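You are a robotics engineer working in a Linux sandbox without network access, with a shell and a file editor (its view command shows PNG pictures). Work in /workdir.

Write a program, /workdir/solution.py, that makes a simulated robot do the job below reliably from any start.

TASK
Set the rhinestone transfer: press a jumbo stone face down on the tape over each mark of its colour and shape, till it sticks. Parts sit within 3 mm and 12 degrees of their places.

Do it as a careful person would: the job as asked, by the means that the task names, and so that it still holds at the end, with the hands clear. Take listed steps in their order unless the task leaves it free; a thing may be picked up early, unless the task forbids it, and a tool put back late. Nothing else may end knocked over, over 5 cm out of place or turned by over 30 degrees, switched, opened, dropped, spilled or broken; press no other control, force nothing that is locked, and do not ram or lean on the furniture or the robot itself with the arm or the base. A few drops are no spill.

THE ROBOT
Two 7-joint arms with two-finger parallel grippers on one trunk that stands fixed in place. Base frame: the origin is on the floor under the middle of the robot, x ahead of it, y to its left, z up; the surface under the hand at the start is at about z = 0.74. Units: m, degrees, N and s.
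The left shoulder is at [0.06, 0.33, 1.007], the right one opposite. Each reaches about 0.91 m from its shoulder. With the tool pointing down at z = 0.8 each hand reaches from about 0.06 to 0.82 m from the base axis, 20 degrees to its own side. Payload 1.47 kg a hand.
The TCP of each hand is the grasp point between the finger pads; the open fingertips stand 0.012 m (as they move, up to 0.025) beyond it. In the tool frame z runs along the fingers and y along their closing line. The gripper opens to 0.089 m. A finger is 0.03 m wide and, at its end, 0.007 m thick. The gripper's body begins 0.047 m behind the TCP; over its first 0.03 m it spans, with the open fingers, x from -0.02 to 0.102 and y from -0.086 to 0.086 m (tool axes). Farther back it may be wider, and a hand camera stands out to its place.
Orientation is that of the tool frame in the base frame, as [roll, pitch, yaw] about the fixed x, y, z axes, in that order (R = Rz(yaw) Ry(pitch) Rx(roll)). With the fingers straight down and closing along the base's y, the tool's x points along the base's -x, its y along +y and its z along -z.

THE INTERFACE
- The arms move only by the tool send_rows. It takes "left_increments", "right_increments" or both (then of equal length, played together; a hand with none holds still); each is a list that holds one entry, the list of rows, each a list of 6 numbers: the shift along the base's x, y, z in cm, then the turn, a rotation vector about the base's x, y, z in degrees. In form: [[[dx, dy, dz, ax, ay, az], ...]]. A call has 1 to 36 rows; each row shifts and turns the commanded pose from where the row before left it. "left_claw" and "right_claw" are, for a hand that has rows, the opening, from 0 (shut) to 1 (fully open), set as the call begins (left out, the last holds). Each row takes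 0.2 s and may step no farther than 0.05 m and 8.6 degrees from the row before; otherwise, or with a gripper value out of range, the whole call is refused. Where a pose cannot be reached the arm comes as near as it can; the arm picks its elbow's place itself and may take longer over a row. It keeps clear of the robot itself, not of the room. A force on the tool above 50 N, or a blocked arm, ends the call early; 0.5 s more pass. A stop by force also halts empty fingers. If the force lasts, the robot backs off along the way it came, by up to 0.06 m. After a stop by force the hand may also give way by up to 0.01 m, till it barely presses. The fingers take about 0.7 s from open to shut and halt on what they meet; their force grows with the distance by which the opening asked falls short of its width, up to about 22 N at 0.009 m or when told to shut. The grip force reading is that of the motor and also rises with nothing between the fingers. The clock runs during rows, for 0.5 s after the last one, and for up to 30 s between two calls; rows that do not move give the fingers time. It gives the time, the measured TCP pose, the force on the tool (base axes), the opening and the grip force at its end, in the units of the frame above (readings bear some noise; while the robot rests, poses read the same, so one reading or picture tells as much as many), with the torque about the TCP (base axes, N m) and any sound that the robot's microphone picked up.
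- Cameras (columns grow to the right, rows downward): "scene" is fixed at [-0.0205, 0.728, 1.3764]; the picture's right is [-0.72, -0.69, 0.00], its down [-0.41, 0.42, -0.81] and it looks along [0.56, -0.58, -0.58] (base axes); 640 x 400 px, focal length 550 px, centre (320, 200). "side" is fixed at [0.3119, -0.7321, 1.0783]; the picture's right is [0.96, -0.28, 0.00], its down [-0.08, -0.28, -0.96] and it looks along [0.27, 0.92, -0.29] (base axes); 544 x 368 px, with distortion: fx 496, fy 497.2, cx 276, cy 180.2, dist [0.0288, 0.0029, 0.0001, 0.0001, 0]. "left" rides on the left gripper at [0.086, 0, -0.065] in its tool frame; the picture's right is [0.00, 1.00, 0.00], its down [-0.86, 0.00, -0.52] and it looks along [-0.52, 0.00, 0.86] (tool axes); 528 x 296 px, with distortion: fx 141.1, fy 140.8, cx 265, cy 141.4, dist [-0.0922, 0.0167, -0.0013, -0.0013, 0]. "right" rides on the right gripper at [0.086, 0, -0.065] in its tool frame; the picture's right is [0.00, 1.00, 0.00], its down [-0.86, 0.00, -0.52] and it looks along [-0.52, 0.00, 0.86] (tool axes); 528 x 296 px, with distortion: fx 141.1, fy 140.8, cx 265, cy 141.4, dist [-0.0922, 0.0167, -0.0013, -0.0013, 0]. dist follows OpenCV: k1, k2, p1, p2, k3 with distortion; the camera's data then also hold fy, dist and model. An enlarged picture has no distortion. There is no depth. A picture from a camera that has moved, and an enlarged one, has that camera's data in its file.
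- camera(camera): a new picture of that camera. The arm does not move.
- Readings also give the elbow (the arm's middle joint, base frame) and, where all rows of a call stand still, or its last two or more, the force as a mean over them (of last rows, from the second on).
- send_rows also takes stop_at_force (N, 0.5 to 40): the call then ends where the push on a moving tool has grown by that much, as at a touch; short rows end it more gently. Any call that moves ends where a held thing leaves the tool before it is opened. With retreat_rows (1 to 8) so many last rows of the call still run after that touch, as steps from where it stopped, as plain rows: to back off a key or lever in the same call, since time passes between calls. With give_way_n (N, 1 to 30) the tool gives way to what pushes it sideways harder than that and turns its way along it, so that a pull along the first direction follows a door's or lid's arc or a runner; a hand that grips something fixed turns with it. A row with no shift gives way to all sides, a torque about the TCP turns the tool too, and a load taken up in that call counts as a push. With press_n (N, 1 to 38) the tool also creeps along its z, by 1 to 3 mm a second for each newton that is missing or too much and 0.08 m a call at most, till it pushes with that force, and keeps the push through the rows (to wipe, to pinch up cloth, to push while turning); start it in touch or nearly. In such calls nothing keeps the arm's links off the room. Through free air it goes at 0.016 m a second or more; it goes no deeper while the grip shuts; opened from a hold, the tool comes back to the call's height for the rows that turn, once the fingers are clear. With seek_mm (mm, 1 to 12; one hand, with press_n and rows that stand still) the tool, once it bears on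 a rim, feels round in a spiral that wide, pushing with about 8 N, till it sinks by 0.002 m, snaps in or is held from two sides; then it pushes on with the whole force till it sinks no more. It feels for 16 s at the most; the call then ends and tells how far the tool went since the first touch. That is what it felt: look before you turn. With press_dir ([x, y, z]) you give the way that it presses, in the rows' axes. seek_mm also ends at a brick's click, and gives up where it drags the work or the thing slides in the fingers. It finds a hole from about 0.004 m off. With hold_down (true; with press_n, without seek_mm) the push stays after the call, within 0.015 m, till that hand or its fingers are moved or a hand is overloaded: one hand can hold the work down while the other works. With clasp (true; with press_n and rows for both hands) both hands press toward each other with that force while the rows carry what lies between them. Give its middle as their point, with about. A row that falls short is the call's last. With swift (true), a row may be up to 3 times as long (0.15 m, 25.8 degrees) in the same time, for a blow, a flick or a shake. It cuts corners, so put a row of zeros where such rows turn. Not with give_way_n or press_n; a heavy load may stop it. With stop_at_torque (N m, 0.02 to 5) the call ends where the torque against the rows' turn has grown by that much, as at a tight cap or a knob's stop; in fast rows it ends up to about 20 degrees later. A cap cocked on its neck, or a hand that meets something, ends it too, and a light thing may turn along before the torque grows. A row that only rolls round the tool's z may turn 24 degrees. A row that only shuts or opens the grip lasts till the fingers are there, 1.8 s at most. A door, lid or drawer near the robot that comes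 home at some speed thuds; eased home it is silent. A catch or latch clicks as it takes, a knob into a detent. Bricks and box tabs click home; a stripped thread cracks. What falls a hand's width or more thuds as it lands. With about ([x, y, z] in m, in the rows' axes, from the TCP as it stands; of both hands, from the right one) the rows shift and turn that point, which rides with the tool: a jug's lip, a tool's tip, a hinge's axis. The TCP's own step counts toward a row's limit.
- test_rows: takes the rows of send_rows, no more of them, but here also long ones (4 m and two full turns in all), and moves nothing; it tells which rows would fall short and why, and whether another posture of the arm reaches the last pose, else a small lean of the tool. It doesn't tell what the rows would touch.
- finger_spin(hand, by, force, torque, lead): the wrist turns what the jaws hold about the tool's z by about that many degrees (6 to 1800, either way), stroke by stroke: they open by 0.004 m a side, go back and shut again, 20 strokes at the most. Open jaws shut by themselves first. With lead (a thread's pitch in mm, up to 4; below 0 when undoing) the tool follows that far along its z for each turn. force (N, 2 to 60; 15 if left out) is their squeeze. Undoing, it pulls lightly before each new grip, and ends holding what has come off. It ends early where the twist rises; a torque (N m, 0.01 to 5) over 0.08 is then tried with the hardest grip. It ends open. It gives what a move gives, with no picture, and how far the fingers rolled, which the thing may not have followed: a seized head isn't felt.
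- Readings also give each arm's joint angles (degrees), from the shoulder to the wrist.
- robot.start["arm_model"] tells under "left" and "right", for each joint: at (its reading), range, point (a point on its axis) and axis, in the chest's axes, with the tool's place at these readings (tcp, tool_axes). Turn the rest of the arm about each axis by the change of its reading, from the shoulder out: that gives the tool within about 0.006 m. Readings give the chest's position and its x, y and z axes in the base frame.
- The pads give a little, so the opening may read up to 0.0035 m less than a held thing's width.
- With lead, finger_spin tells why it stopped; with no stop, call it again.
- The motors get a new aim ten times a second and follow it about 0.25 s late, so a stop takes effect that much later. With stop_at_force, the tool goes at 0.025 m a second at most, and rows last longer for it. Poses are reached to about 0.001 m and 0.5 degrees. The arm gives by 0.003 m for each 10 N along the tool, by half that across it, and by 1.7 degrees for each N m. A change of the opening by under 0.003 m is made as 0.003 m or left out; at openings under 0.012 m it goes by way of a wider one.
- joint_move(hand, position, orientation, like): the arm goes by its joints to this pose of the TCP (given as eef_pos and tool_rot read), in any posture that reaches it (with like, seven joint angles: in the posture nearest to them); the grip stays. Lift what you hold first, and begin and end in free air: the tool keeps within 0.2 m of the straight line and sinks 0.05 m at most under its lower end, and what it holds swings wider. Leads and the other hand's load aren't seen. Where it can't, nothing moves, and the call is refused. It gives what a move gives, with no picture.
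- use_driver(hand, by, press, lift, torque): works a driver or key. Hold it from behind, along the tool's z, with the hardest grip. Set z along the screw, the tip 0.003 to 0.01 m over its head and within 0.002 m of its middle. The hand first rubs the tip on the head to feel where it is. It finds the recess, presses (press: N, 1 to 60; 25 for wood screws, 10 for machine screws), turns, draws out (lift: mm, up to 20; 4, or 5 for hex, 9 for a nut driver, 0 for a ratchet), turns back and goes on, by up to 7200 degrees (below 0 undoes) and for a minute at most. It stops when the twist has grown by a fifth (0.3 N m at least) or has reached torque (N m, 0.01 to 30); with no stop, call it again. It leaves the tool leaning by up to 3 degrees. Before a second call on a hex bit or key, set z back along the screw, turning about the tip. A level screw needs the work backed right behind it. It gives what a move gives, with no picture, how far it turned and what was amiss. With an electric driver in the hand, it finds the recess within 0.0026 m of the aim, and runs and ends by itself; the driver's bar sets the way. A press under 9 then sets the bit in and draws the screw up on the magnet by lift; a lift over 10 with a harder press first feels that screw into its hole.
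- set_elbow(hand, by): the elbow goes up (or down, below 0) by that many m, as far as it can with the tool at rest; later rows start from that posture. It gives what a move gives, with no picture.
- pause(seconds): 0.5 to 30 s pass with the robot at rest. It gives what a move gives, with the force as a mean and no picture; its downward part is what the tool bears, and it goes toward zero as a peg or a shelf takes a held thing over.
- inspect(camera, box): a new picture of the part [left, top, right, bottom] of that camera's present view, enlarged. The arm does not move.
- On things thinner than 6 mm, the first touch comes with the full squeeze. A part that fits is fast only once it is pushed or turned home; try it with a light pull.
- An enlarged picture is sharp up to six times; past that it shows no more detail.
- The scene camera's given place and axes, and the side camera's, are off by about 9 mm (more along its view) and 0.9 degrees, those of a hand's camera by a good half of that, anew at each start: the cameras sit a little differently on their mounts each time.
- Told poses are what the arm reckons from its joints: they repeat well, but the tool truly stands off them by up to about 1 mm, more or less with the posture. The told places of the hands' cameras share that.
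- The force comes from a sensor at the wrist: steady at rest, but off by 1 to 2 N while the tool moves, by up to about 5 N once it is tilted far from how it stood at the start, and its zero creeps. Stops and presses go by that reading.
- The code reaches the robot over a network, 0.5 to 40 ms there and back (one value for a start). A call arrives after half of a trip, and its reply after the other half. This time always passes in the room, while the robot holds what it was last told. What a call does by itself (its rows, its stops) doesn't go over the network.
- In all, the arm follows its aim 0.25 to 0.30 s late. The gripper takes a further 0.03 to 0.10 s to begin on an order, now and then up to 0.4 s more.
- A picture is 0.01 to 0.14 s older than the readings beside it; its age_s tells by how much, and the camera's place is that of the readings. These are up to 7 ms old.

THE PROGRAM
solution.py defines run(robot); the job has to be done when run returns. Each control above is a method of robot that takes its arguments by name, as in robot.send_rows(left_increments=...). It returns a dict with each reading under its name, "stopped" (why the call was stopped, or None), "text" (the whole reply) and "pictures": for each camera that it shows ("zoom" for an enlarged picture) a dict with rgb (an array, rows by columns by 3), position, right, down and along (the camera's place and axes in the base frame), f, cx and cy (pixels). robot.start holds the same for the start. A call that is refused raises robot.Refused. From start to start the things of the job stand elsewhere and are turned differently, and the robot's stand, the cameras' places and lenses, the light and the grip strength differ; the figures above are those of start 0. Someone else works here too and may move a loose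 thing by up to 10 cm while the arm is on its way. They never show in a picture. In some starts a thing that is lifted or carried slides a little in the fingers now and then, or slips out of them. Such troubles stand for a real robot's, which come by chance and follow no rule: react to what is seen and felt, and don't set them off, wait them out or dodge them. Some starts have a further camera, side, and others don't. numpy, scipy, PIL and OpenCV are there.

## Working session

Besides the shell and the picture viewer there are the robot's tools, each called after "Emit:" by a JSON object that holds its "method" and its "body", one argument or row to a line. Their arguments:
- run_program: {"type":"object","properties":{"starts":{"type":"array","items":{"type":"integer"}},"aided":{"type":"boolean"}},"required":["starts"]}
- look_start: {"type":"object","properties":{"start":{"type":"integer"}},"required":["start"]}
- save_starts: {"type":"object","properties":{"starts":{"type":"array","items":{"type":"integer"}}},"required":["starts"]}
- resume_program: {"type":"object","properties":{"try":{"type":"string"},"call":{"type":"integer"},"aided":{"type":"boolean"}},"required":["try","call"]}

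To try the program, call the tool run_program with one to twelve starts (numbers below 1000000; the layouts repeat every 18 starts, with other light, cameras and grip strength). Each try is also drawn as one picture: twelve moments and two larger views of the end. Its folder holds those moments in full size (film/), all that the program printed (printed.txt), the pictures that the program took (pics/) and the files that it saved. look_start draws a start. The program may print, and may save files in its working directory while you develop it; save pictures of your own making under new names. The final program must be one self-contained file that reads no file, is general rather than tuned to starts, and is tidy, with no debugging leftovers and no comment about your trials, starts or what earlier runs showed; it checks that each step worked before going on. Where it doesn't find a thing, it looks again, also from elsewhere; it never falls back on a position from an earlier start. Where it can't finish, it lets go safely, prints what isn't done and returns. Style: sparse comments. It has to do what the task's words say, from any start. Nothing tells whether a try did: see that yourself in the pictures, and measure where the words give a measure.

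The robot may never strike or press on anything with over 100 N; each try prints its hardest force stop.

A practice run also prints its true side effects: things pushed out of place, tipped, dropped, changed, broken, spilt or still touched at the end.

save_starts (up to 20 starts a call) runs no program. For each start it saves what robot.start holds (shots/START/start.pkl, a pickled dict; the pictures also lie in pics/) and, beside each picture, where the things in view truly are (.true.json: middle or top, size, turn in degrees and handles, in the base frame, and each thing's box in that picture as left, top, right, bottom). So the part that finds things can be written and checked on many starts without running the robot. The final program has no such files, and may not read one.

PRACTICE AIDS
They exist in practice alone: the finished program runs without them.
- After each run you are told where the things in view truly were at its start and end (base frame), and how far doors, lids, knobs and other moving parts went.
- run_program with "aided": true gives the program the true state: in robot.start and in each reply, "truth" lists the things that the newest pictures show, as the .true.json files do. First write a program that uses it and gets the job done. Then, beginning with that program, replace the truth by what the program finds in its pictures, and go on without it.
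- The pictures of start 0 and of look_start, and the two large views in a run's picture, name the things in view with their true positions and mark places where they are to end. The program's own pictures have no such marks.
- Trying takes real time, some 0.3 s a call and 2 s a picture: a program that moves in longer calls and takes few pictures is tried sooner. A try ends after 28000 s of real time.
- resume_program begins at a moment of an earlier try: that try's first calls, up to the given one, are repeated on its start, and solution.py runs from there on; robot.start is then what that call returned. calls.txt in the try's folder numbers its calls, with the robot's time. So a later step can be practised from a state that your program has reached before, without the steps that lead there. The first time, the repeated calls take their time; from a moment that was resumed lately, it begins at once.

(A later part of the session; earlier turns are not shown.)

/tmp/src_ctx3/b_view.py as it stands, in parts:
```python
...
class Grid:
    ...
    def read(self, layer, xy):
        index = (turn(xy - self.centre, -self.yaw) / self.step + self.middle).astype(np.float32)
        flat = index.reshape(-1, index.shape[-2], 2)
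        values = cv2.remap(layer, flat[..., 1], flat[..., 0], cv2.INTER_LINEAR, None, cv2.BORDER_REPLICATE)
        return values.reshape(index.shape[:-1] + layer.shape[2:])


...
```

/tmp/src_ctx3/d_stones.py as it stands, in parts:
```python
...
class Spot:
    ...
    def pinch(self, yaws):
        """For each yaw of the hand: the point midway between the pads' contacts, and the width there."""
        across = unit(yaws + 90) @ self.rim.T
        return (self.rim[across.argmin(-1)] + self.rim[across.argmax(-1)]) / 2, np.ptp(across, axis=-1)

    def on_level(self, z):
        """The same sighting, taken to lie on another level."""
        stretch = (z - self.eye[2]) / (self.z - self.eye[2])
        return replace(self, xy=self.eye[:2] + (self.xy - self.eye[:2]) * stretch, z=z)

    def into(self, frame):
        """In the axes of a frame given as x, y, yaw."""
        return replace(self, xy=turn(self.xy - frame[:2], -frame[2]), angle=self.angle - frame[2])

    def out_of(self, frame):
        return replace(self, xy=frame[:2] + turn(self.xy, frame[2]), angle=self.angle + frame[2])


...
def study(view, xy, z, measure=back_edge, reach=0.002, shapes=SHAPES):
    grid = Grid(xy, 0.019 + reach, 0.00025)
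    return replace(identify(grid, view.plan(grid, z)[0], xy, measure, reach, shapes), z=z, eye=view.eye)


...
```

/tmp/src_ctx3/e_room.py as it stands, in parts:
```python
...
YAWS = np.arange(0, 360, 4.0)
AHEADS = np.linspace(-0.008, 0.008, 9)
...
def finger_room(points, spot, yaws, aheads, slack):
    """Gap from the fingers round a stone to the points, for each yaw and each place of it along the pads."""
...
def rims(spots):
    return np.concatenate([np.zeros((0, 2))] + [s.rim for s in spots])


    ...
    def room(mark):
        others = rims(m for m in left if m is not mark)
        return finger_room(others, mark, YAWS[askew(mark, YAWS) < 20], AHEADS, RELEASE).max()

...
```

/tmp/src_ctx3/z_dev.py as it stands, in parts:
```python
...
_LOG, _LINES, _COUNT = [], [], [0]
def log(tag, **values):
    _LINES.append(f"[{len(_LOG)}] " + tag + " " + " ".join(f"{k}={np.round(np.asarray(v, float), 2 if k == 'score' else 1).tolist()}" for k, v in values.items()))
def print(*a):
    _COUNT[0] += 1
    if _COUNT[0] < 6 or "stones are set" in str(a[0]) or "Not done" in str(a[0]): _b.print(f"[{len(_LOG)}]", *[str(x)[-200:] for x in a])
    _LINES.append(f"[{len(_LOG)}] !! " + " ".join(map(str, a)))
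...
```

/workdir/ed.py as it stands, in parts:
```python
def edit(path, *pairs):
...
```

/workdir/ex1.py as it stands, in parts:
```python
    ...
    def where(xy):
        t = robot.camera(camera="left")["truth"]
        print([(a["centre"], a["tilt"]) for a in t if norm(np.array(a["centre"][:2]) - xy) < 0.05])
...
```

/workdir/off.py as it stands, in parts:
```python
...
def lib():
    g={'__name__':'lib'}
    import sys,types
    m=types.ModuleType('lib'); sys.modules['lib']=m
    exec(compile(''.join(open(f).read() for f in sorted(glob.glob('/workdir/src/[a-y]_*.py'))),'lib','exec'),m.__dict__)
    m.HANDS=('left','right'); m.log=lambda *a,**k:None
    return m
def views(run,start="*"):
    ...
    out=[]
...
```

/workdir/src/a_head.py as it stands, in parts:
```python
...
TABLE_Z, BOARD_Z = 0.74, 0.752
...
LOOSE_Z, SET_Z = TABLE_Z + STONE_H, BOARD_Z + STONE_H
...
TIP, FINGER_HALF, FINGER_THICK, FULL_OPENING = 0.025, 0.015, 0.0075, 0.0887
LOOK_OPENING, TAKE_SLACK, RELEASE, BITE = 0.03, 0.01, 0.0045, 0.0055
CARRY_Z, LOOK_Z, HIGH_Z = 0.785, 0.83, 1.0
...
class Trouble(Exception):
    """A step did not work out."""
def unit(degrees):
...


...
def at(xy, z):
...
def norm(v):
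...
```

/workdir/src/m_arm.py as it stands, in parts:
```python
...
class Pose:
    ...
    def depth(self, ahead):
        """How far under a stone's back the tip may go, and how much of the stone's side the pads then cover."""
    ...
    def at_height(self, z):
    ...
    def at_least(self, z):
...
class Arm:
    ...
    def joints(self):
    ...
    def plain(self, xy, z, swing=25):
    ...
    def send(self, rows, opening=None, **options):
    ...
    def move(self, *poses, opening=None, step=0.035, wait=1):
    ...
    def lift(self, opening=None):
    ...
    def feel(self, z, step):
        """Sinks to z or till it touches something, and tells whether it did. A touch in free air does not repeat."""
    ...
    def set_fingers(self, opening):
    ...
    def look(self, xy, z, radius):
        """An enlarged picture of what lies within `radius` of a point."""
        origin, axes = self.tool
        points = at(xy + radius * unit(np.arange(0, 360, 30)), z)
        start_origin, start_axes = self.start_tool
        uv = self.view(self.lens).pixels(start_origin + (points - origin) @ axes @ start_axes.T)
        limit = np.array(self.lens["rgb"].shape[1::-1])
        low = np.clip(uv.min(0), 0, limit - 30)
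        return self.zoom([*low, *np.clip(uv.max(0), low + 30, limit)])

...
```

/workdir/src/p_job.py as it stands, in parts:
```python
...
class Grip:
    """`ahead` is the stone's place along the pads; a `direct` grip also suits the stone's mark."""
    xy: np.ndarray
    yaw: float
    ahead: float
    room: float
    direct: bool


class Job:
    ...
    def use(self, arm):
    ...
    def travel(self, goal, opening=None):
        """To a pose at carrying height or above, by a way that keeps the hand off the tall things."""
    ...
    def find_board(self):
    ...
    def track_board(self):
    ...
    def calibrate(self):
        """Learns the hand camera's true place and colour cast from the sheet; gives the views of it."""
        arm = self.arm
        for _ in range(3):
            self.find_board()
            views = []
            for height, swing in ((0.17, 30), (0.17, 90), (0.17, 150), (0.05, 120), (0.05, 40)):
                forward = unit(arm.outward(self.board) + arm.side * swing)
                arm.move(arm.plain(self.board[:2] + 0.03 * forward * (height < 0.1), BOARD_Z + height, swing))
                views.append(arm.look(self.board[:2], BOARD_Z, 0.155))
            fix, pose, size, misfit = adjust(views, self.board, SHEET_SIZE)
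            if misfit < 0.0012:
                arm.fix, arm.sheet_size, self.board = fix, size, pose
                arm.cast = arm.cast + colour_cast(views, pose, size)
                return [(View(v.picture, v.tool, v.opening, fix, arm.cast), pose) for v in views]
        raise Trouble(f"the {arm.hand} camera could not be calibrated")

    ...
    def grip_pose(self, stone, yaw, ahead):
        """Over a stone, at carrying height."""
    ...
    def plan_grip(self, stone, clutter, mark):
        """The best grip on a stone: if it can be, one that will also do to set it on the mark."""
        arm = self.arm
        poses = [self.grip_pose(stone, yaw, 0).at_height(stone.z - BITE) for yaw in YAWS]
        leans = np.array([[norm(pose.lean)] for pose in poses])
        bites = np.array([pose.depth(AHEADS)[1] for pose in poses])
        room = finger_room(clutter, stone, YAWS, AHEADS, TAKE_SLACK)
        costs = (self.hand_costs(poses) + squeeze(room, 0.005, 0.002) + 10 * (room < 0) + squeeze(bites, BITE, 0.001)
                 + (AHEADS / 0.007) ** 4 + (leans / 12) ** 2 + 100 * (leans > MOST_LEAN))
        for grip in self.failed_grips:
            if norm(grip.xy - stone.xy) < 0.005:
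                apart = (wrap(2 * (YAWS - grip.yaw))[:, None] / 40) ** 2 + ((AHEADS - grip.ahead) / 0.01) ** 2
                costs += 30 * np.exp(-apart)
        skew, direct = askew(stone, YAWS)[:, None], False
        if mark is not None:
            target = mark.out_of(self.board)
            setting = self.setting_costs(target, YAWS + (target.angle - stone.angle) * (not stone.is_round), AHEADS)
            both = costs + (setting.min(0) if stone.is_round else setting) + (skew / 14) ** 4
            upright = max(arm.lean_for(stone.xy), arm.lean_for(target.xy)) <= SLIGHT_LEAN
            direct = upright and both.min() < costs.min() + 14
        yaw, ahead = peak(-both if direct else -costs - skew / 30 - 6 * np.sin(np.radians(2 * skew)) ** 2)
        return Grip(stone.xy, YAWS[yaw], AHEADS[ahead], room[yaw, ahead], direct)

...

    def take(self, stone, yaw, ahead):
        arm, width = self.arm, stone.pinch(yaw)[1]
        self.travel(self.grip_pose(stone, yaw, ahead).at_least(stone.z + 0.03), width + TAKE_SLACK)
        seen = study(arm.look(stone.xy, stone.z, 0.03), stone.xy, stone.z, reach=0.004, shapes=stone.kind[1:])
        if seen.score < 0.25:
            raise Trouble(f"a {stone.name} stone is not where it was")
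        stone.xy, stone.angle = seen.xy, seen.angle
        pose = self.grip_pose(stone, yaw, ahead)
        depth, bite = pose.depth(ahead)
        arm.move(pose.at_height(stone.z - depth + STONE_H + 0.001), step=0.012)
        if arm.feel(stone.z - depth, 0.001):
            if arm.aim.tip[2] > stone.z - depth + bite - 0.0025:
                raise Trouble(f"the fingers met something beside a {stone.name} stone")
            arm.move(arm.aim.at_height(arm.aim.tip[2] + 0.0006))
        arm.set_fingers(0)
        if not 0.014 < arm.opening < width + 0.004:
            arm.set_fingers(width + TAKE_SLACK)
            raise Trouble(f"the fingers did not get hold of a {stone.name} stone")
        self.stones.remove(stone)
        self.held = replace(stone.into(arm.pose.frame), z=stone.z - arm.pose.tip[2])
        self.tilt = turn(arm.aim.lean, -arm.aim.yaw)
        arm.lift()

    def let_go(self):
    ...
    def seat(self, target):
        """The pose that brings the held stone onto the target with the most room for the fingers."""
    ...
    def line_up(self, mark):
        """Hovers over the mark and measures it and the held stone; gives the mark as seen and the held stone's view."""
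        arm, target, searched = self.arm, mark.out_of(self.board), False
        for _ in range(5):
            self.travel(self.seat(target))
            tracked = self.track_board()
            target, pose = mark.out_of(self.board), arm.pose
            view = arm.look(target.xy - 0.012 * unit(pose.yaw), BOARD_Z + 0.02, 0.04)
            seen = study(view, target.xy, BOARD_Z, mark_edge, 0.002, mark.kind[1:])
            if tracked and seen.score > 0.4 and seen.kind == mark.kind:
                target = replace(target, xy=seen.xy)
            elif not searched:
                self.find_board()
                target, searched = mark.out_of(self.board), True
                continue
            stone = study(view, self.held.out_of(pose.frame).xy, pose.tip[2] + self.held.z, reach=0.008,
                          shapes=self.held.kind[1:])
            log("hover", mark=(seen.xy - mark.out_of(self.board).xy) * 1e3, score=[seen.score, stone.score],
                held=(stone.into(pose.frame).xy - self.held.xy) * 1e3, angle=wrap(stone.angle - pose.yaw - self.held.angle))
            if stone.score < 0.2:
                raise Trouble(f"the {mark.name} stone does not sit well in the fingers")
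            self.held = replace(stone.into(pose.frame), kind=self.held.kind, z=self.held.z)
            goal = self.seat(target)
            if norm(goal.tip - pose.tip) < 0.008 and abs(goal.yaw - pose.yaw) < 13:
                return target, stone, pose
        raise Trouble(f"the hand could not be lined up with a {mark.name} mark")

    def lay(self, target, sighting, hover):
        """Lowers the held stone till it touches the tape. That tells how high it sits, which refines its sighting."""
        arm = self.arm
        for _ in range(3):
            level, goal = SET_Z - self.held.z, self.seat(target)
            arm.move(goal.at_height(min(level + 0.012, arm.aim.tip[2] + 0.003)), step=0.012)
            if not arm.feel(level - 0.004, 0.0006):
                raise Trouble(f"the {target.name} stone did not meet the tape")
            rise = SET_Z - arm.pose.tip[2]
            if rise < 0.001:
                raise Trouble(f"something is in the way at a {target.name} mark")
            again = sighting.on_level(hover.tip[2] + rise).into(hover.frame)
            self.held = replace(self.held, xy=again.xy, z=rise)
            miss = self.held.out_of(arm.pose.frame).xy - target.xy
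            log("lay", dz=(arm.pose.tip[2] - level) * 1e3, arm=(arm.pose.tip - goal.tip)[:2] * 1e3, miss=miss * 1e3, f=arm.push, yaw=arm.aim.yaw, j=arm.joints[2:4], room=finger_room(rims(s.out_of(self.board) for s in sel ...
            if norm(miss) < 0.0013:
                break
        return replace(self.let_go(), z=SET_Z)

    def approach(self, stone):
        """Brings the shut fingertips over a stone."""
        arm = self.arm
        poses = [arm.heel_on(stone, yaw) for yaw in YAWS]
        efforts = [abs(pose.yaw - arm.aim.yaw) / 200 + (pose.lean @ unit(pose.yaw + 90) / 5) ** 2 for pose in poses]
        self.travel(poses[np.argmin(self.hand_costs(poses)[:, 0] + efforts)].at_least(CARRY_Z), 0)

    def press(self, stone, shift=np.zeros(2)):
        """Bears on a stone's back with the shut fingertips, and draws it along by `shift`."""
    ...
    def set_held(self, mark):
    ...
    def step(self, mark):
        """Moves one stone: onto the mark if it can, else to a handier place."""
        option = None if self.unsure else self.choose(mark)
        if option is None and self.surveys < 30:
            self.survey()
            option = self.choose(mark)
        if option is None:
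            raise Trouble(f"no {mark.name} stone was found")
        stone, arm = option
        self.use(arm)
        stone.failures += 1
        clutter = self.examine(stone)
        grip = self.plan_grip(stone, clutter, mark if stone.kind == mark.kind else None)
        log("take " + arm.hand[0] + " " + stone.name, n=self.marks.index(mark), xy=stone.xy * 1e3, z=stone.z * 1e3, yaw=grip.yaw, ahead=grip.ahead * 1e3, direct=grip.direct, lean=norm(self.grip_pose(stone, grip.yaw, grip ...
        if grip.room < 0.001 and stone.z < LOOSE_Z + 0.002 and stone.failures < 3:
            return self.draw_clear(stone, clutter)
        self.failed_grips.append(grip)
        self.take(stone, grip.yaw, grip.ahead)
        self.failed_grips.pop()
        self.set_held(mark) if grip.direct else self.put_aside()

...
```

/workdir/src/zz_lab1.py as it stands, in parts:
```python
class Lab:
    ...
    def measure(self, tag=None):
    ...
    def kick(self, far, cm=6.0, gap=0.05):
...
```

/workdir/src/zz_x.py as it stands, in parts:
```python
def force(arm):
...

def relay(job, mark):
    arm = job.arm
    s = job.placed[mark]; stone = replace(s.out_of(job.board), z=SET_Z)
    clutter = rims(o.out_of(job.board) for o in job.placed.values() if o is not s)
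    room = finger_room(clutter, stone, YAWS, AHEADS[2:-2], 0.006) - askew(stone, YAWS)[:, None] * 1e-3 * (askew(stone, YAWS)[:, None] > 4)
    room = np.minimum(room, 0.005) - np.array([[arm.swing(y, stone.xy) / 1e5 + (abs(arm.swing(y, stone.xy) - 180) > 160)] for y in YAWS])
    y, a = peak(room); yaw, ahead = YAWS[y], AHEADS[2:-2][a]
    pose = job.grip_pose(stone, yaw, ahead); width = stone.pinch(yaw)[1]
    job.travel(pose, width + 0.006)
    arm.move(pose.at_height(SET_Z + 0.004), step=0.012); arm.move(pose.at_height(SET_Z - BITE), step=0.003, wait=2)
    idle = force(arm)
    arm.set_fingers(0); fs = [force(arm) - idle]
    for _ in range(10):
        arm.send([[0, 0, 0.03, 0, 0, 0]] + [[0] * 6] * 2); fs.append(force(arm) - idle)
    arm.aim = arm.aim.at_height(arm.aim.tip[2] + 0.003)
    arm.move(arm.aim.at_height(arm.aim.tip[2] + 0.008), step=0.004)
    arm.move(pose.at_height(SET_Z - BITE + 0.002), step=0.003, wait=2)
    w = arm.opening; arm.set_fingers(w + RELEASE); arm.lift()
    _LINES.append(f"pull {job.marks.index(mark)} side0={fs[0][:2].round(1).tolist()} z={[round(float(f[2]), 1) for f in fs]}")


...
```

View /workdir/v/m1.png

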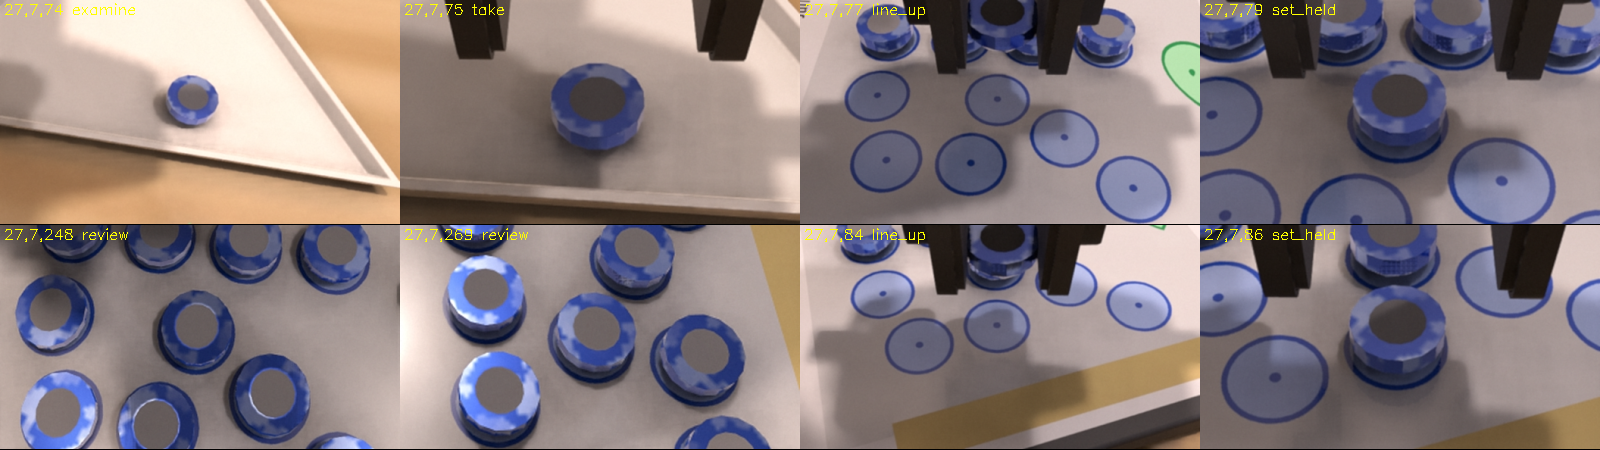

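```bash
cd /workdir && python3 - <<'E'
s=open('src/zz_x.py').read()
s=s[:s.index('def relay')]+'''def reset(job, mark):
    job.use(job.arms[0])
    s = job.placed.pop(mark); stone = replace(s.out_of(job.board), z=SET_Z, score=2)
    job.stones = [stone]
    clutter = rims(o.out_of(job.board) for o in job.placed.values())
    grip = job.plan_grip(stone, clutter, mark)
    job.take(stone, grip.yaw, grip.ahead)
    job.set_held(mark)
    job.placed = {m: job.placed.get(m, replace(m, z=SET_Z)) for m in job.marks}


def shove(job, mark, steps=14):
    job.use(job.arms[0]); arm = job.arm
    s = job.placed[mark]; stone = replace(s.out_of(job.board), z=SET_Z)
    clutter = rims(o.out_of(job.board) for o in job.placed.values() if o is not s)
    grip = job.plan_grip(stone, clutter, mark)
    pose = job.grip_pose(stone, grip.yaw, grip.ahead); width = stone.pinch(grip.yaw)[1]
    job.travel(pose, width + 0.004)
    arm.move(pose.at_height(SET_Z + 0.004), step=0.012); arm.move(pose.at_height(SET_Z - 0.004), step=0.003, wait=3)
    idle, way, fs = force(arm), unit(pose.yaw + 90), []
    for k in range(steps):
        d = 0.08 if k == 0 else 0.025
        arm.send([[*(way * d), 0, 0, 0, 0]] + [[0] * 6] * 2); fs.append(round(float((idle - force(arm))[:2] @ way), 1))
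    total = 0.08 + 0.025 * (steps - 1)
    arm.send([[*(-way * total), 0, 0, 0, 0]] + [[0] * 6] * 2)
    arm.lift()
    _LINES.append(f"shove {job.marks.index(mark)} open={arm.opening * 1e3:.1f} {fs}")


def experiment(lab):
    job = lab.job; M = job.marks
    def kicks(tag):
        lab.measure(tag + " before")
        for far in (False, True):
            lab.kick(far, 5.0, 0.045); lab.measure(tag)
    lab.measure(); kicks("first")
    reset(job, M[4]); kicks("reset 4")
    for k in (4, 10, 13, 17, 0):
        shove(job, M[k]); lab.measure(f"shoved {k}")
    kicks("after shoves")
    for k in (4, 10, 13, 17, 0, 19):
        s = replace(job.placed[M[k]].out_of(job.board), z=SET_Z)
        job.approach(s); job.press(s)
    kicks("pressed")
'''
open('src/zz_x.py','w').write(s)
E
./build.sh src/z_dev.py src/zz_lab0.py src/zz_lab1.py src/zz_x.py
```

```text
(no output)
```

Emit:
{"method": "resume_program", "body": {
  "try": "027_start7",
  "call": 724,
  "aided": true
}}

```text
start 7: the program ran to its end; ended at 1003 s after 35 calls; force stops 0; side effects: tr blue is still touched; picture: runs/030_start7/film.png
truly, at the start (base frame, m): pattern board middle [0.489, -0.032, 0.746], turned -2.0 degrees; jumbo orange stone middle [0.727, -0.128, 0.744], turned -176.0 degrees; jumbo orange stone middle [0.476, -0.161, 0.744], turned 91.0 degrees; jumbo orange stone middle [0.726, -0.358, 0.744], turned -175.0 degrees; jumbo orange stone middle [0.363, -0.189, 0.744], turned -170.0 degrees; jumbo orange stone middle [0.646, -0.138, 0.744], turned -52.0 degrees; jumbo orange stone middle [0.626, -0.28, 0.748], turned -48.0 degrees; jumbo orange stone middle [0.63, -0.184, 0.744], turned 139.0 degrees; jumbo orange stone middle [0.716, -0.267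, 0.744], turned 2.0 degrees; jumbo blue stone middle [0.401, 0.102, 0.744], turned -111.0 degrees; jumbo blue stone middle [0.589, 0.365, 0.744], turned -173.0 degrees; jumbo blue stone middle [0.522, 0.405, 0.744], turned -84.0 degrees; jumbo blue stone middle [0.339, 0.129, 0.744], turned 152.0 degrees; jumbo blue stone middle [0.664, 0.02, 0.744], turned 82.0 degrees; jumbo blue stone middle [0.527, 0.203, 0.748], turned 83.0 degrees; jumbo blue stone middle [0.728, -0.078, 0.744], turned -109.0 degrees
truly, at the end (base frame, m): pattern board middle [0.491, -0.031, 0.746], turned -2.0 degrees; jumbo orange stone middle [0.515, 0.013, 0.757], turned -172.0 degrees; jumbo orange stone middle [0.567, -0.015, 0.756], turned -5.0 degrees; jumbo orange stone middle [0.513, -0.024, 0.756], turned -155.0 degrees; jumbo orange stone middle [0.568, 0.011, 0.756], turned -166.0 degrees; jumbo orange stone middle [0.54, -0.025, 0.757], turned -52.0 degrees; jumbo orange stone middle [0.567, -0.044, 0.756], turned -120.0 degrees; jumbo orange stone middle [0.566, -0.07, 0.756], turned 51.0 degrees; jumbo orange stone middle [0.541, 0.013, 0.756], turned 14.0 degrees; jumbo blue stone middle [0.475, -0.04, 0.757], turned -8.0 degrees; jumbo blue stone middle [0.422, -0.018, 0.757], turned 144.0 degrees; jumbo blue stone middle [0.474, -0.066, 0.757], turned -23.0 degrees; jumbo blue stone middle [0.475, -0.013, 0.756], turned -104.0 degrees; jumbo blue stone middle [0.423, 0.008, 0.757], turned 178.0 degrees; jumbo blue stone middle [0.448, -0.027, 0.756], turned 79.0 degrees; jumbo blue stone middle [0.414, -0.068, 0.757], turned 113.0 degrees
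first before -0.0 moved {}
first 20.0 moved {4: 1.9, 19: 0.6}
first -18.0 moved {4: 1.2, 19: 0.6}
Traceback (most recent call last):
  File "solution.py", line 1310, in run
    experiment(Lab(robot))
    ~~~~~~~~~~^^^^^^^^^^^^
  File "solution.py", line 1373, in experiment
    reset(job, M[4]); kicks("reset 4")
    ~~~~~^^^^^^^^^^^
  File "solution.py", line 1343, in reset
    job.take(stone, grip.yaw, grip.ahead)
    ~~~~~~~~^^^^^^^^^^^^^^^^^^^^^^^^^^^^^
  File "solution.py", line 931, in take
    raise Trouble(f"the fingers met something beside a {stone.name} stone")
<run_path>.Trouble: the fingers met something beside a blue round stone
```

```bash
cd /workdir; cut -c1-170 runs/030_start7/log.txt; ls runs/030_start7 runs/021_start2
```

```text
runs/021_start2:
calls.txt
film
film.png
log.txt
pics
printed.txt
solution.py
views.pkl

runs/030_start7:
calls.txt
film
film.png
log.txt
pics
printed.txt
solution.py
```

```bash
cd /workdir && python3 - <<'E'
from ed import edit
edit('src/p_job.py',
 ("        room = finger_room(clutter, stone, YAWS, AHEADS, TAKE_SLACK)\n",
  "        for slack in (TAKE_SLACK, RELEASE):\n            room = finger_room(clutter, stone, YAWS, AHEADS, slack)\n            if room.max() > 0.003:\n                break\n"),
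 ("AHEADS[ahead], room[yaw, ahead], direct)", "AHEADS[ahead], slack, room[yaw, ahead], direct)"),
 ("    ahead: float\n", "    ahead: float\n    slack: float\n"),
 (("    def take(self, stone, yaw, ahead):", "        seen = study(arm.look(stone.xy, stone.z, 0.03)"),
  '''    def take(self, stone, grip):
        arm, width = self.arm, stone.pinch(grip.yaw)[1]
        self.travel(self.grip_pose(stone, grip.yaw, grip.ahead).at_least(stone.z + 0.03), width + grip.slack)
'''),
 ("        pose = self.grip_pose(stone, yaw, ahead)\n        depth, bite = pose.depth(ahead)\n", "        pose = self.grip_pose(stone, grip.yaw, grip.ahead)\n        depth, bite = pose.depth(grip.ahead)\n"),
 ("arm.set_fingers(width + TAKE_SLACK)", "arm.set_fingers(width + grip.slack)"),
 ("self.take(stone, grip.yaw, grip.ahead)", "self.take(stone, grip)"),
 ("            view = arm.look(target.xy - 0.012 * unit(pose.yaw), BOARD_Z + 0.02, 0.04)\n",
  "            expected, level = self.held.out_of(pose.frame).xy, pose.tip[2] + self.held.z\n            view = arm.look([target.xy, expected], [BOARD_Z, level], 0.026)\n"),
 ("            stone = study(view, self.held.out_of(pose.frame).xy, pose.tip[2] + self.held.z, reach=0.008,\n                          shapes=self.held.kind[1:])\n",
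  "            stone = study(view, expected, level, reach=0.008, shapes=self.held.kind[1:])\n"),
)
edit('src/m_arm.py',
 ('within `radius` of a point."""', 'within `radius` of a point, or of several."""'),
 ("        points = at(xy + radius * unit(np.arange(0, 360, 30)), z)\n", "        points = at(xy + radius * unit(np.arange(0, 360, 30))[:, None], z).reshape(-1, 3)\n"))
edit('src/zz_kick.py',("job.take(stone, grip.yaw, grip.ahead)","job.take(stone, grip)"))
edit('src/zz_x.py',("job.take(stone, grip.yaw, grip.ahead)","job.take(stone, grip)"))
E
./build.sh src/z_dev.py src/zz_lab0.py src/zz_lab1.py src/zz_x.py; python3 - <<'E'
import sys; sys.path.insert(0,'/workdir')
from off import *
L=lib(); V=views(27,9)
for k in (178,180,3,20): print(V[k].picture['rgb'].shape, V[k].picture['f'])
E
```

```text
(296, 528, 3) 593.1
(296, 528, 3) 913.7
(296, 528, 3) 231.6
(296, 528, 3) 371.5
```

Emit:
{"method": "resume_program", "body": {
  "try": "027_start7",
  "call": 724,
  "aided": true
}}

```text
start 7: the program ran to its end; ended at 1003 s after 35 calls; force stops 0; side effects: tr blue is still touched; picture: runs/031_start7/film.png
truly, at the start (base frame, m): pattern board middle [0.489, -0.032, 0.746], turned -2.0 degrees; jumbo orange stone middle [0.727, -0.128, 0.744], turned -176.0 degrees; jumbo orange stone middle [0.476, -0.161, 0.744], turned 91.0 degrees; jumbo orange stone middle [0.726, -0.358, 0.744], turned -175.0 degrees; jumbo orange stone middle [0.363, -0.189, 0.744], turned -170.0 degrees; jumbo orange stone middle [0.646, -0.138, 0.744], turned -52.0 degrees; jumbo orange stone middle [0.626, -0.28, 0.748], turned -48.0 degrees; jumbo orange stone middle [0.63, -0.184, 0.744], turned 139.0 degrees; jumbo orange stone middle [0.716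, -0.267, 0.744], turned 2.0 degrees; jumbo blue stone middle [0.401, 0.102, 0.744], turned -111.0 degrees; jumbo blue stone middle [0.589, 0.365, 0.744], turned -173.0 degrees; jumbo blue stone middle [0.522, 0.405, 0.744], turned -84.0 degrees; jumbo blue stone middle [0.339, 0.129, 0.744], turned 152.0 degrees; jumbo blue stone middle [0.664, 0.02, 0.744], turned 82.0 degrees; jumbo blue stone middle [0.527, 0.203, 0.748], turned 83.0 degrees; jumbo blue stone middle [0.728, -0.078, 0.744], turned -109.0 degrees
truly, at the end (base frame, m): pattern board middle [0.49, -0.031, 0.746], turned -2.0 degrees; jumbo orange stone middle [0.515, 0.012, 0.757], turned -172.0 degrees; jumbo orange stone middle [0.566, -0.016, 0.756], turned -5.0 degrees; jumbo orange stone middle [0.513, -0.025, 0.756], turned -155.0 degrees; jumbo orange stone middle [0.567, 0.01, 0.756], turned -166.0 degrees; jumbo orange stone middle [0.539, -0.026, 0.757], turned -53.0 degrees; jumbo orange stone middle [0.566, -0.044, 0.756], turned -121.0 degrees; jumbo orange stone middle [0.565, -0.071, 0.756], turned 51.0 degrees; jumbo orange stone middle [0.541, 0.012, 0.756], turned 14.0 degrees; jumbo blue stone middle [0.474, -0.04, 0.757], turned -8.0 degrees; jumbo blue stone middle [0.422, -0.018, 0.757], turned 143.0 degrees; jumbo blue stone middle [0.474, -0.067, 0.757], turned -24.0 degrees; jumbo blue stone middle [0.474, -0.013, 0.756], turned -104.0 degrees; jumbo blue stone middle [0.423, 0.008, 0.757], turned 178.0 degrees; jumbo blue stone middle [0.447, -0.027, 0.756], turned 78.0 degrees; jumbo blue stone middle [0.413, -0.069, 0.757], turned 113.0 degrees
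first before 0.0 moved {4: 0.6}
first 19.0 moved {4: 1.7}
first -18.0 moved {4: 1.8, 19: 0.6}
Traceback (most recent call last):
  File "solution.py", line 1314, in run
    experiment(Lab(robot))
    ~~~~~~~~~~^^^^^^^^^^^^
  File "solution.py", line 1377, in experiment
    reset(job, M[4]); kicks("reset 4")
    ~~~~~^^^^^^^^^^^
  File "solution.py", line 1347, in reset
    job.take(stone, grip)
    ~~~~~~~~^^^^^^^^^^^^^
  File "solution.py", line 935, in take
    raise Trouble(f"the fingers met something beside a {stone.name} stone")
<run_path>.Trouble: the fingers met something beside a blue round stone
```

```bash
cd /workdir; cut -c1-170 runs/031_start7/log.txt
```

```text
(no output)
```

```bash
cd /workdir && python3 - <<'E'
s=open('src/zz_x.py').read()
s=s[:s.index('def reset')]+'''def locate(job, mark):
    arm = job.arm; s = job.placed[mark]
    job.track_board(); xy = s.out_of(job.board).xy
    seen = study(arm.look(xy, SET_Z, 0.03), xy, SET_Z, reach=0.005, shapes=mark.kind[1:]).into(job.board)
    d = (seen.xy - s.xy) * 1e3
    s.xy, s.angle = seen.xy, seen.angle
    return d


def shove(job, mark, sign, limit, steps=16):
    job.use(job.arms[0]); arm = job.arm
    s = job.placed[mark]; stone = replace(s.out_of(job.board), z=SET_Z)
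    clutter = rims(o.out_of(job.board) for o in job.placed.values() if o is not s)
    grip = job.plan_grip(stone, clutter, mark)
    pose = job.grip_pose(stone, grip.yaw, grip.ahead); width = stone.pinch(grip.yaw)[1]
    job.travel(pose, width + 0.004); locate(job, mark); board = job.board.copy()
    pose = job.grip_pose(replace(s.out_of(job.board), z=SET_Z), grip.yaw, grip.ahead)
    arm.move(pose.at_height(SET_Z + 0.004), step=0.012); arm.move(pose.at_height(SET_Z - 0.0045), step=0.003, wait=3)
    idle, way, fs, total = force(arm), unit(pose.yaw + 90) * sign, [], 0
    for k in range(steps):
        d = 0.1 if k == 0 else 0.02
        arm.send([[*(way * d), 0, 0, 0, 0]] + [[0] * 6] * 2); fs.append(round(float((idle - force(arm))[:2] @ way), 1)); total += d
        if fs[-1] > limit: break
    arm.send([[*(-way * total), 0, 0, 0, 0]] + [[0] * 6] * 2)
    arm.lift()
    d = locate(job, mark)
    _LINES.append(f"shove {job.marks.index(mark)} moved {norm(d):.1f} board {norm(job.board[:2] - board[:2]) * 1e3:.1f} " + " ".join(map(str, fs)))


def experiment(lab):
    job = lab.job; M = job.marks
    lab.measure()
    for k in (19, 18, 17, 13):
        for rep in range(4):
            try:
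                shove(job, M[k], (-1) ** rep, 9)
                if rep == 1: continue
                s = replace(job.placed[M[k]].out_of(job.board), z=SET_Z)
                job.approach(s); job.press(s); _LINES[-1] = _LINES[-1][:22]
            except Trouble as e:
                _LINES.append(str(e)); job.arm.lift()
'''
open('src/zz_x.py','w').write(s)
E
./build.sh src/z_dev.py src/zz_lab0.py src/zz_lab1.py src/zz_x.py
```

```text
(no output)
```

Emit:
{"method": "resume_program", "body": {
  "try": "027_start7",
  "call": 724,
  "aided": true
}}

```text
start 7: the program ran to its end; ended at 1501 s after 492 calls; force stops 0; side effects: none; picture: runs/032_start7/film.png
truly, at the start (base frame, m): pattern board middle [0.489, -0.032, 0.746], turned -2.0 degrees; jumbo orange stone middle [0.727, -0.128, 0.744], turned -176.0 degrees; jumbo orange stone middle [0.476, -0.161, 0.744], turned 91.0 degrees; jumbo orange stone middle [0.726, -0.358, 0.744], turned -175.0 degrees; jumbo orange stone middle [0.363, -0.189, 0.744], turned -170.0 degrees; jumbo orange stone middle [0.646, -0.138, 0.744], turned -52.0 degrees; jumbo orange stone middle [0.626, -0.28, 0.748], turned -48.0 degrees; jumbo orange stone middle [0.63, -0.184, 0.744], turned 139.0 degrees; jumbo orange stone middle [0.716, -0.267, 0.744], turned 2.0 degrees; jumbo blue stone middle [0.401, 0.102, 0.744], turned -111.0 degrees; jumbo blue stone middle [0.589, 0.365, 0.744], turned -173.0 degrees; jumbo blue stone middle [0.522, 0.405, 0.744], turned -84.0 degrees; jumbo blue stone middle [0.339, 0.129, 0.744], turned 152.0 degrees; jumbo blue stone middle [0.664, 0.02, 0.744], turned 82.0 degrees; jumbo blue stone middle [0.527, 0.203, 0.748], turned 83.0 degrees; jumbo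 blue stone middle [0.728, -0.078, 0.744], turned -109.0 degrees
truly, at the end (base frame, m): pattern board middle [0.49, -0.033, 0.746], turned -2.0 degrees; jumbo orange stone middle [0.514, 0.011, 0.757], turned -171.0 degrees; jumbo orange stone middle [0.566, -0.018, 0.756], turned -5.0 degrees; jumbo orange stone middle [0.513, -0.028, 0.756], turned -158.0 degrees; jumbo orange stone middle [0.567, 0.009, 0.756], turned -166.0 degrees; jumbo orange stone middle [0.539, -0.027, 0.757], turned -52.0 degrees; jumbo orange stone middle [0.566, -0.046, 0.756], turned -120.0 degrees; jumbo orange stone middle [0.566, -0.073, 0.756], turned 47.0 degrees; jumbo orange stone middle [0.54, 0.01, 0.756], turned 15.0 degrees; jumbo blue stone middle [0.473, -0.042, 0.757], turned -8.0 degrees; jumbo blue stone middle [0.421, -0.021, 0.757], turned 144.0 degrees; jumbo blue stone middle [0.473, -0.069, 0.757], turned -23.0 degrees; jumbo blue stone middle [0.474, -0.015, 0.756], turned -104.0 degrees; jumbo blue stone middle [0.422, 0.006, 0.757], turned 178.0 degrees; jumbo blue stone middle [0.447, -0.029, 0.756], turned 79.0 degrees; jumbo blue stone middle [0.413, -0.071, 0.757], turned 113.0 degrees
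```

```bash
cd /workdir; cut -c1-170 runs/032_start7/log.txt
```

```text
shove 19 moved 1.7 board 0.7 -0.1 -0.1 -0.2 -0.2 -0.2 -0.1 -0.1 0.0 -0.1 -0.0 -0.1 -0.1 -0.1 -0.1 -0.2 -0.0
[6] press f=3.6 idle=-
shove 19 moved 0.5 board 0.7 0.1 0.2 0.2 0.2 0.3 0.3 0.2 0.5 2.4 2.4 2.2 1.8 1.6 2.7 2.5 2.2
shove 19 moved 1.9 board 0.1 -0.1 0.1 0.0 -0.1 0.0 0.1 0.0 0.1 0.0 0.0 -0.1 -0.1 -0.0 -0.0 -0.0 0.0
[14] press f=3.6 idle=
shove 19 moved 2.2 board 0.1 0.0 0.0 0.0 0.0 -0.1 0.7 1.4 1.3 1.6 1.6 1.4 0.0 0.0 0.1 -0.1 -0.1
[18] press f=4.3 idle=
shove 18 moved 1.3 board 0.3 0.0 0.2 0.2 0.1 0.0 0.1 -0.0 0.0 -0.1 -0.1 -0.1 -0.1 -0.1 -0.0 -0.0 -0.2
[22] press f=3.0 idle=
shove 18 moved 0.0 board 0.7 0.1 0.2 0.1 0.1 -0.0 0.0 1.4 1.7 1.7 3.0 3.0 2.7 2.8 2.7 3.7 3.7
shove 18 moved 0.1 board 0.5 0.0 0.0 0.0 0.1 0.0 0.1 0.1 0.0 0.0 0.0 0.1 0.4 0.6 0.4 0.5 0.4
[30] press f=4.4 idle=
shove 18 moved 1.8 board 0.1 0.2 0.1 0.2 1.2 -0.1 0.0 0.0 -0.1 -0.0 -0.1 -0.2 0.6 0.8 0.7 0.7 2.6
[34] press f=4.2 idle=
shove 17 moved 2.2 board 0.2 0.0 0.0 0.0 0.0 0.0 0.1 0.6 0.4 0.4 0.4 0.1 0.1 0.1 0.1 0.2 0.0
[38] press f=4.0 idle=
shove 17 moved 1.9 board 0.0 -0.1 0.0 0.0 0.3 0.3 0.4 0.4 0.3 0.3 2.0 0.0 0.1 0.0 0.0 0.0 0.0
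shove 17 moved 1.5 board 0.1 0.1 0.1 0.0 0.0 0.0 0.1 0.5 0.4 0.4 0.4 0.4 0.2 0.2 0.2 0.1 0.2
[46] press f=4.0 idle=
shove 17 moved 2.5 board 0.1 0.1 0.0 0.0 0.0 -0.1 0.7 0.6 0.7 0.7 2.4 0.2 0.1 -0.0 0.1 -0.0 0.1
[50] press f=3.7 idle=
shove 13 moved 1.3 board 0.1 0.2 0.1 0.2 0.2 0.2 0.0 0.1 0.1 0.0 -0.2 -0.2 -0.0 -0.1 -0.1 -0.1 -0.2
[54] press f=4.6 idle=
shove 13 moved 1.7 board 0.0 0.9 1.0 0.9 1.0 1.0 -0.1 0.0 -0.0 0.1 -0.0 0.3 0.2 1.5 1.5 2.5 2.6
shove 13 moved 1.9 board 0.6 -0.0 -0.1 -0.2 -0.2 -0.2 -0.1 -0.2 -0.2 -0.2 -0.2 -0.3 -0.2 -0.3 -0.3 -0.2 -0.1
[62] press f=3.4 idle=
shove 13 moved 2.4 board 0.2 0.2 0.3 0.3 0.3 0.4 1.4 1.6 0.3 0.3 0.3 0.3 0.1 0.3 0.5 0.3 0.3
[66] press f=4.7 idle=
```

```bash
cd /workdir && python3 - <<'E'
s=open('src/zz_x.py').read()
s=s[:s.index('def shove')]+'''def where(job, marks):
    arm = job.arm
    job.find_board()
    job.travel(arm.plain(job.board[:2], BOARD_Z + 0.13, 30), FULL_OPENING)
    return np.array([locate(job, m) for m in marks])


def jolt(lab, marks, tag):
    job = lab.job; job.use(job.arms[0]); where(job, marks); out = []
    for far in (False, True):
        lab.kick(far, 5.0, 0.045); d = where(job, marks); out.append(norm(d - np.median(d, 0)).round(1).tolist())
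    _LINES.append(f"jolt {tag} {out}")


def reset(job, mark):
    job.use(job.arms[0])
    s = job.placed.pop(mark); stone = replace(s.out_of(job.board), z=SET_Z, score=2)
    job.stones = [stone]
    clutter = rims(o.out_of(job.board) for o in job.placed.values())
    job.take(stone, job.plan_grip(stone, clutter, mark))
    job.set_held(mark)
    job.placed = {m: job.placed.get(m, replace(m, z=SET_Z)) for m in job.marks}


def experiment(lab):
    job = lab.job; M = job.marks; T = [M[k] for k in (19, 18, 17, 13, 10, 0, 1)]
    where(job, T)
    s = replace(job.placed[M[19]].out_of(job.board), z=SET_Z)
    for swing in (30, 70, 110, 150):
        job.travel(job.arm.plain(s.xy, CARRY_Z, swing), 0); job.press(s)
    jolt(lab, T, "pressed 4x")
    for rep in range(6):
        for k in (19, 18, 13):
            try: reset(job, M[k])
            except Trouble as e:
                _LINES.append(str(e)); job.arm.lift(); return
        jolt(lab, T, "reset")
'''
open('src/zz_x.py','w').write(s)
E
./build.sh src/z_dev.py src/zz_lab0.py src/zz_lab1.py src/zz_x.py
```

```text
(no output)
```

Emit:
{"method": "resume_program", "body": {
  "try": "027_start7",
  "call": 724,
  "aided": true
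}}

```text
start 7: the program ran to its end; ended at 1375 s after 430 calls; force stops 0; side effects: none; picture: runs/033_start7/film.png
truly, at the start (base frame, m): pattern board middle [0.489, -0.032, 0.746], turned -2.0 degrees; jumbo orange stone middle [0.727, -0.128, 0.744], turned -176.0 degrees; jumbo orange stone middle [0.476, -0.161, 0.744], turned 91.0 degrees; jumbo orange stone middle [0.726, -0.358, 0.744], turned -175.0 degrees; jumbo orange stone middle [0.363, -0.189, 0.744], turned -170.0 degrees; jumbo orange stone middle [0.646, -0.138, 0.744], turned -52.0 degrees; jumbo orange stone middle [0.626, -0.28, 0.748], turned -48.0 degrees; jumbo orange stone middle [0.63, -0.184, 0.744], turned 139.0 degrees; jumbo orange stone middle [0.716, -0.267, 0.744], turned 2.0 degrees; jumbo blue stone middle [0.401, 0.102, 0.744], turned -111.0 degrees; jumbo blue stone middle [0.589, 0.365, 0.744], turned -173.0 degrees; jumbo blue stone middle [0.522, 0.405, 0.744], turned -84.0 degrees; jumbo blue stone middle [0.339, 0.129, 0.744], turned 152.0 degrees; jumbo blue stone middle [0.664, 0.02, 0.744], turned 82.0 degrees; jumbo blue stone middle [0.527, 0.203, 0.748], turned 83.0 degrees; jumbo blue stone middle [0.728, -0.078, 0.744], turned -109.0 degrees
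truly, at the end (base frame, m): pattern board middle [0.488, -0.029, 0.746], turned -2.0 degrees; jumbo orange stone middle [0.512, 0.014, 0.757], turned -172.0 degrees; jumbo orange stone middle [0.564, -0.014, 0.756], turned -5.0 degrees; jumbo orange stone middle [0.51, -0.023, 0.756], turned -155.0 degrees; jumbo orange stone middle [0.565, 0.012, 0.756], turned -166.0 degrees; jumbo orange stone middle [0.537, -0.024, 0.757], turned -52.0 degrees; jumbo orange stone middle [0.564, -0.043, 0.756], turned -121.0 degrees; jumbo orange stone middle [0.562, -0.068, 0.757], turned 75.0 degrees; jumbo orange stone middle [0.539, 0.014, 0.756], turned 14.0 degrees; jumbo blue stone middle [0.472, -0.038, 0.757], turned -8.0 degrees; jumbo blue stone middle [0.42, -0.016, 0.757], turned 143.0 degrees; jumbo blue stone middle [0.472, -0.065, 0.757], turned -24.0 degrees; jumbo blue stone middle [0.472, -0.011, 0.756], turned -104.0 degrees; jumbo blue stone middle [0.42, 0.01, 0.757], turned 178.0 degrees; jumbo blue stone middle [0.445, -0.025, 0.756], turned 78.0 degrees; jumbo blue stone middle [0.411, -0.067, 0.757], turned 113.0 degrees
```

```bash
cd /workdir; grep -v " lay \| press " runs/033_start7/log.txt | sed 's/mark=[^]]*\]//; s/held=[^]]*\]//' | cut -c1-110 | awk '/hover|check/{printf "%s ", $NF=="" ? "" : ($2=="hover" ? "h:" $NF : "c:" $(NF-1) " |"); next} {print}'
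```

```text
jolt pressed 4x [[0.4, 0.1, 0.1, 0.1, 0.1, 0.0, 0.1], [1.1, 0.2, 0.2, 0.1, 0.2, 0.1, 0.0]]
h:angle=-0.7 c:angle=0.5 | h:angle=-0.4 c:angle=-0.5 | h:angle=-3.9 c:angle=-177.2 | jolt reset [[0.3, 0.0, 0.2, 0.1, 0.1, 0.1, 0.1], [0.1, 0.1, 0.2, 0.2, 0.2, 0.1, 0.1]]
h:angle=-0.9 c:angle=0.4 | h:angle=-0.5 c:angle=0.8 | h:angle=-8.1 c:angle=-177.4 | jolt reset [[0.1, 0.1, 0.1, 0.2, 0.2, 0.1, 0.1], [0.1, 0.1, 0.1, 0.2, 0.1, 0.1, 0.2]]
h:angle=0.3 c:angle=0.1 | h:angle=-0.9 c:angle=1.0 | h:angle=-8.0 a orange round stone was pressed too lightly
```

```bash
cd /workdir && tail -4 runs/033_start7/log.txt | cut -c1-170; python3 - <<'E'
import re,ast,glob,numpy as np
R=[]
for f in sorted(glob.glob('runs/02[67]*/log.txt')):
    cur={}
    for l in open(f):
        if ' !! ' in l or ' survey ' in l: continue
        d={k:ast.literal_eval(v) for k,v in re.findall(r'(\w+)=(\[.*?\]|[-\d.]+)',l)}
        t=l.split()[1]
        if t=='take': cur=dict(take=d,lays=[])
        elif t=='hover': cur['hover']=d
        elif t=='lay': cur['lays'].append(d)
        elif t=='check': cur['check']=d; cur['f']=f[5:-8]; R.append(cur)
dz=np.array([r['lays'][0]['dz'] for r in R]); z=np.array([r['take']['z'] for r in R])
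print(len(R),np.percentile(dz,[0,1,5,25,50,75,95,99,100]).round(1), 'tray',np.percentile(dz[(z>750)&(z<760)],[0,25,50,75,100]).round(1))
for r in R:
    if abs(r['lays'][0]['dz'])>0.95: print(r['f'],r['take']['z'],r['take']['lean'],'held',r['hover']['held'],r['hover']['score'][1],'dz',[l['dz'] for l in r['lays']],r['check']['err'])
print('lays',np.bincount([len(r['lays']) for r in R]),'err',np.percentile([np.hypot(*r['check']['err']) for r in R],[50,90,99]).round(1),'arm',np.percentile([np.hypot(*r['lays'][-1]['arm']) for r in R],[50,90,99]).round(1))
E
```

```text
[193] hover mark=[0.6, 0.3] score=[0.86, 0.66] held=[-0.3, -0.5] angle=-8.0
[193] lay dz=0.5 arm=[-0.2, 0.5] miss=[-0.1, 1.1] f=0.1 yaw=88.0 j=[-5.4, 81.7] room=6.9
[193] press f=2.6 idle=0.2 z=-0.0 xy=[0.5, -0.1] side=[0.2, -1.1] lean=6.0
a orange round stone was pressed too lightly
220 [-1.  -0.6 -0.3 -0.1 -0.   0.1  0.5  1.   2.5] tray [-1.  -0.2  0.2  0.6  1.7]
026_start0 749.0 0.0 held [-2.0, -0.8] 0.53 dz [2.5, -0.2] [2.0, 1.1]
026_start3 749.0 0.0 held [-1.2, -0.6] 0.57 dz [1.0, -0.1] [0.6, -0.4]
027_start10 752.0 0.0 held [0.2, 0.1] 0.57 dz [-1.0] [0.2, 0.9]
027_start9 753.2 0.0 held [-2.2, -0.8] 0.67 dz [1.7, -0.3] [0.2, -0.8]
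lays [  0 211   9] err [0.6 1.1 1.6] arm [0.4 0.8 1.3]
```

```bash
cd /workdir && python3 tab.py 021_start2 021_start4 021_start13 021_start17 | grep "^\*\|^0" | cut -c1-140; python3 - <<'E'
import re,ast,glob,numpy as np
F=[];
for f in sorted(glob.glob('runs/02[167]*/log.txt')):
    F+= [float(x) for x in re.findall(r' lay .* f=([-\d.]+)',open(f).read())]
print(np.percentile(F,[0,25,50,75,90,100]))
E
```

```text
021_start2
* 8 l 1.1 | a 6.0 yaw -16 room 7.9 dz -0.4 f 1.4 | P 6.9 -0.9 [0.1, -0.0] | e [-1.4, 0.5]
* 12 r 1.2 | a 2.0 yaw 0 room 6.1 dz -0.5 f 0.0 | P 8.4 -1.0 [0.1, 0.5] | e [-0.0, -0.5]
* 17 r 1.2 | a 4.0 yaw -84 room 7.5 dz 0.2 f 0.8 | P 8.5 -1.1 [0.1, 0.4] | e [-0.1, 0.3]
021_start4
* 3 r 1.6 | a -2.0 yaw 4 room 8.0 dz -0.2 f 0.6 | P 7.9 -0.7 [0.4, 0.6] | e [0.7, 0.7]
* 6 l 2.7 | a -4.0 yaw 0 room 7.6 dz -0.1 f 0.2 | P 8.1 -0.6 [0.6, 0.1] | e [0.0, 1.1]
021_start13
021_start17
* 9 l 1.8 | a -2.0 yaw 136 room 7.5 dz -0.1 f 1.6 | P 6.6 -0.8 [0.3, 0.2] | e [0.6, -0.1]
* 12 r 3.4 | a -2.0 yaw 0 room 6.6 dz -0.1 f 0.6 | P 7.9 -0.6 [0.7, 0.0] | e [-0.0, 0.4]
[-0.7  0.2  0.4  0.7  1.1  3. ]
```

```bash
cd /workdir && python3 - <<'E'
from ed import edit
edit('src/p_job.py',
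 (("    def lay(self", "    def approach("), '''    def lay(self, target, sighting, hover):
        """Lets the held stone go just above the tape, so that the opening fingers cannot tear it loose."""
        arm = self.arm
        for _ in range(4):
            level, goal = SET_Z - self.held.z + DROP_GAP, self.seat(target)
            arm.move(goal.at_height(min(level + 0.011, arm.aim.tip[2] + 0.004)), step=0.012)
            idle = arm.push
            touched = arm.feel(level, 0.0006) or arm.push - idle > 0.9
            if touched:
                # It sits lower in the fingers than thought, which also corrects its sighting.
                rise = SET_Z - arm.pose.tip[2]
                if rise < 0.001:
                    raise Trouble(f"something is in the way at a {target.name} mark")
                again = sighting.on_level(hover.tip[2] + rise).into(hover.frame)
                self.held = replace(self.held, xy=again.xy, z=rise)
            miss = self.held.out_of(arm.pose.frame).xy - target.xy
            log("lay", touched=touched, dz=(arm.pose.tip[2] - level) * 1e3, arm=(arm.pose.tip - goal.tip)[:2] * 1e3, miss=miss * 1e3, f=arm.push - idle, yaw=arm.aim.yaw, j=arm.joints[2:4], room=finger_room(rims(s.out_of(self.board) for s in self.placed.values()), target, np.array([arm.aim.yaw]), self.held.pinch(0)[0][:1], RELEASE)[0, 0] * 1e3)
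            if not touched and norm(miss) < 0.0012:
                break
        return replace(self.let_go(), z=SET_Z)

'''),
 ("        for _ in range(3):\n            arm.send(still + slide + still, press_n=max(PRESS + idle, PRESS), press_dir=[0, 0, -1])\n",
  "        for extra in range(4):\n            arm.send(still + slide + still, press_n=PRESS + extra + max(idle, 0), press_dir=[0, 0, -1])\n"))
edit('src/a_head.py',("LOOK_OPENING, TAKE_SLACK, RELEASE, BITE = 0.03, 0.01, 0.0045, 0.0055","LOOK_OPENING, TAKE_SLACK, RELEASE, BITE, DROP_GAP = 0.03, 0.01, 0.0045, 0.0055, 0.0012"))
E
cat > src/zz_amp.py <<'E'

HEEL_LEAN, PRESS = 0, 8
Job.finish = Job.review
E
./build.sh src/z_dev.py src/zz_kick.py src/zz_amp.py
```

```text
(no output)
```

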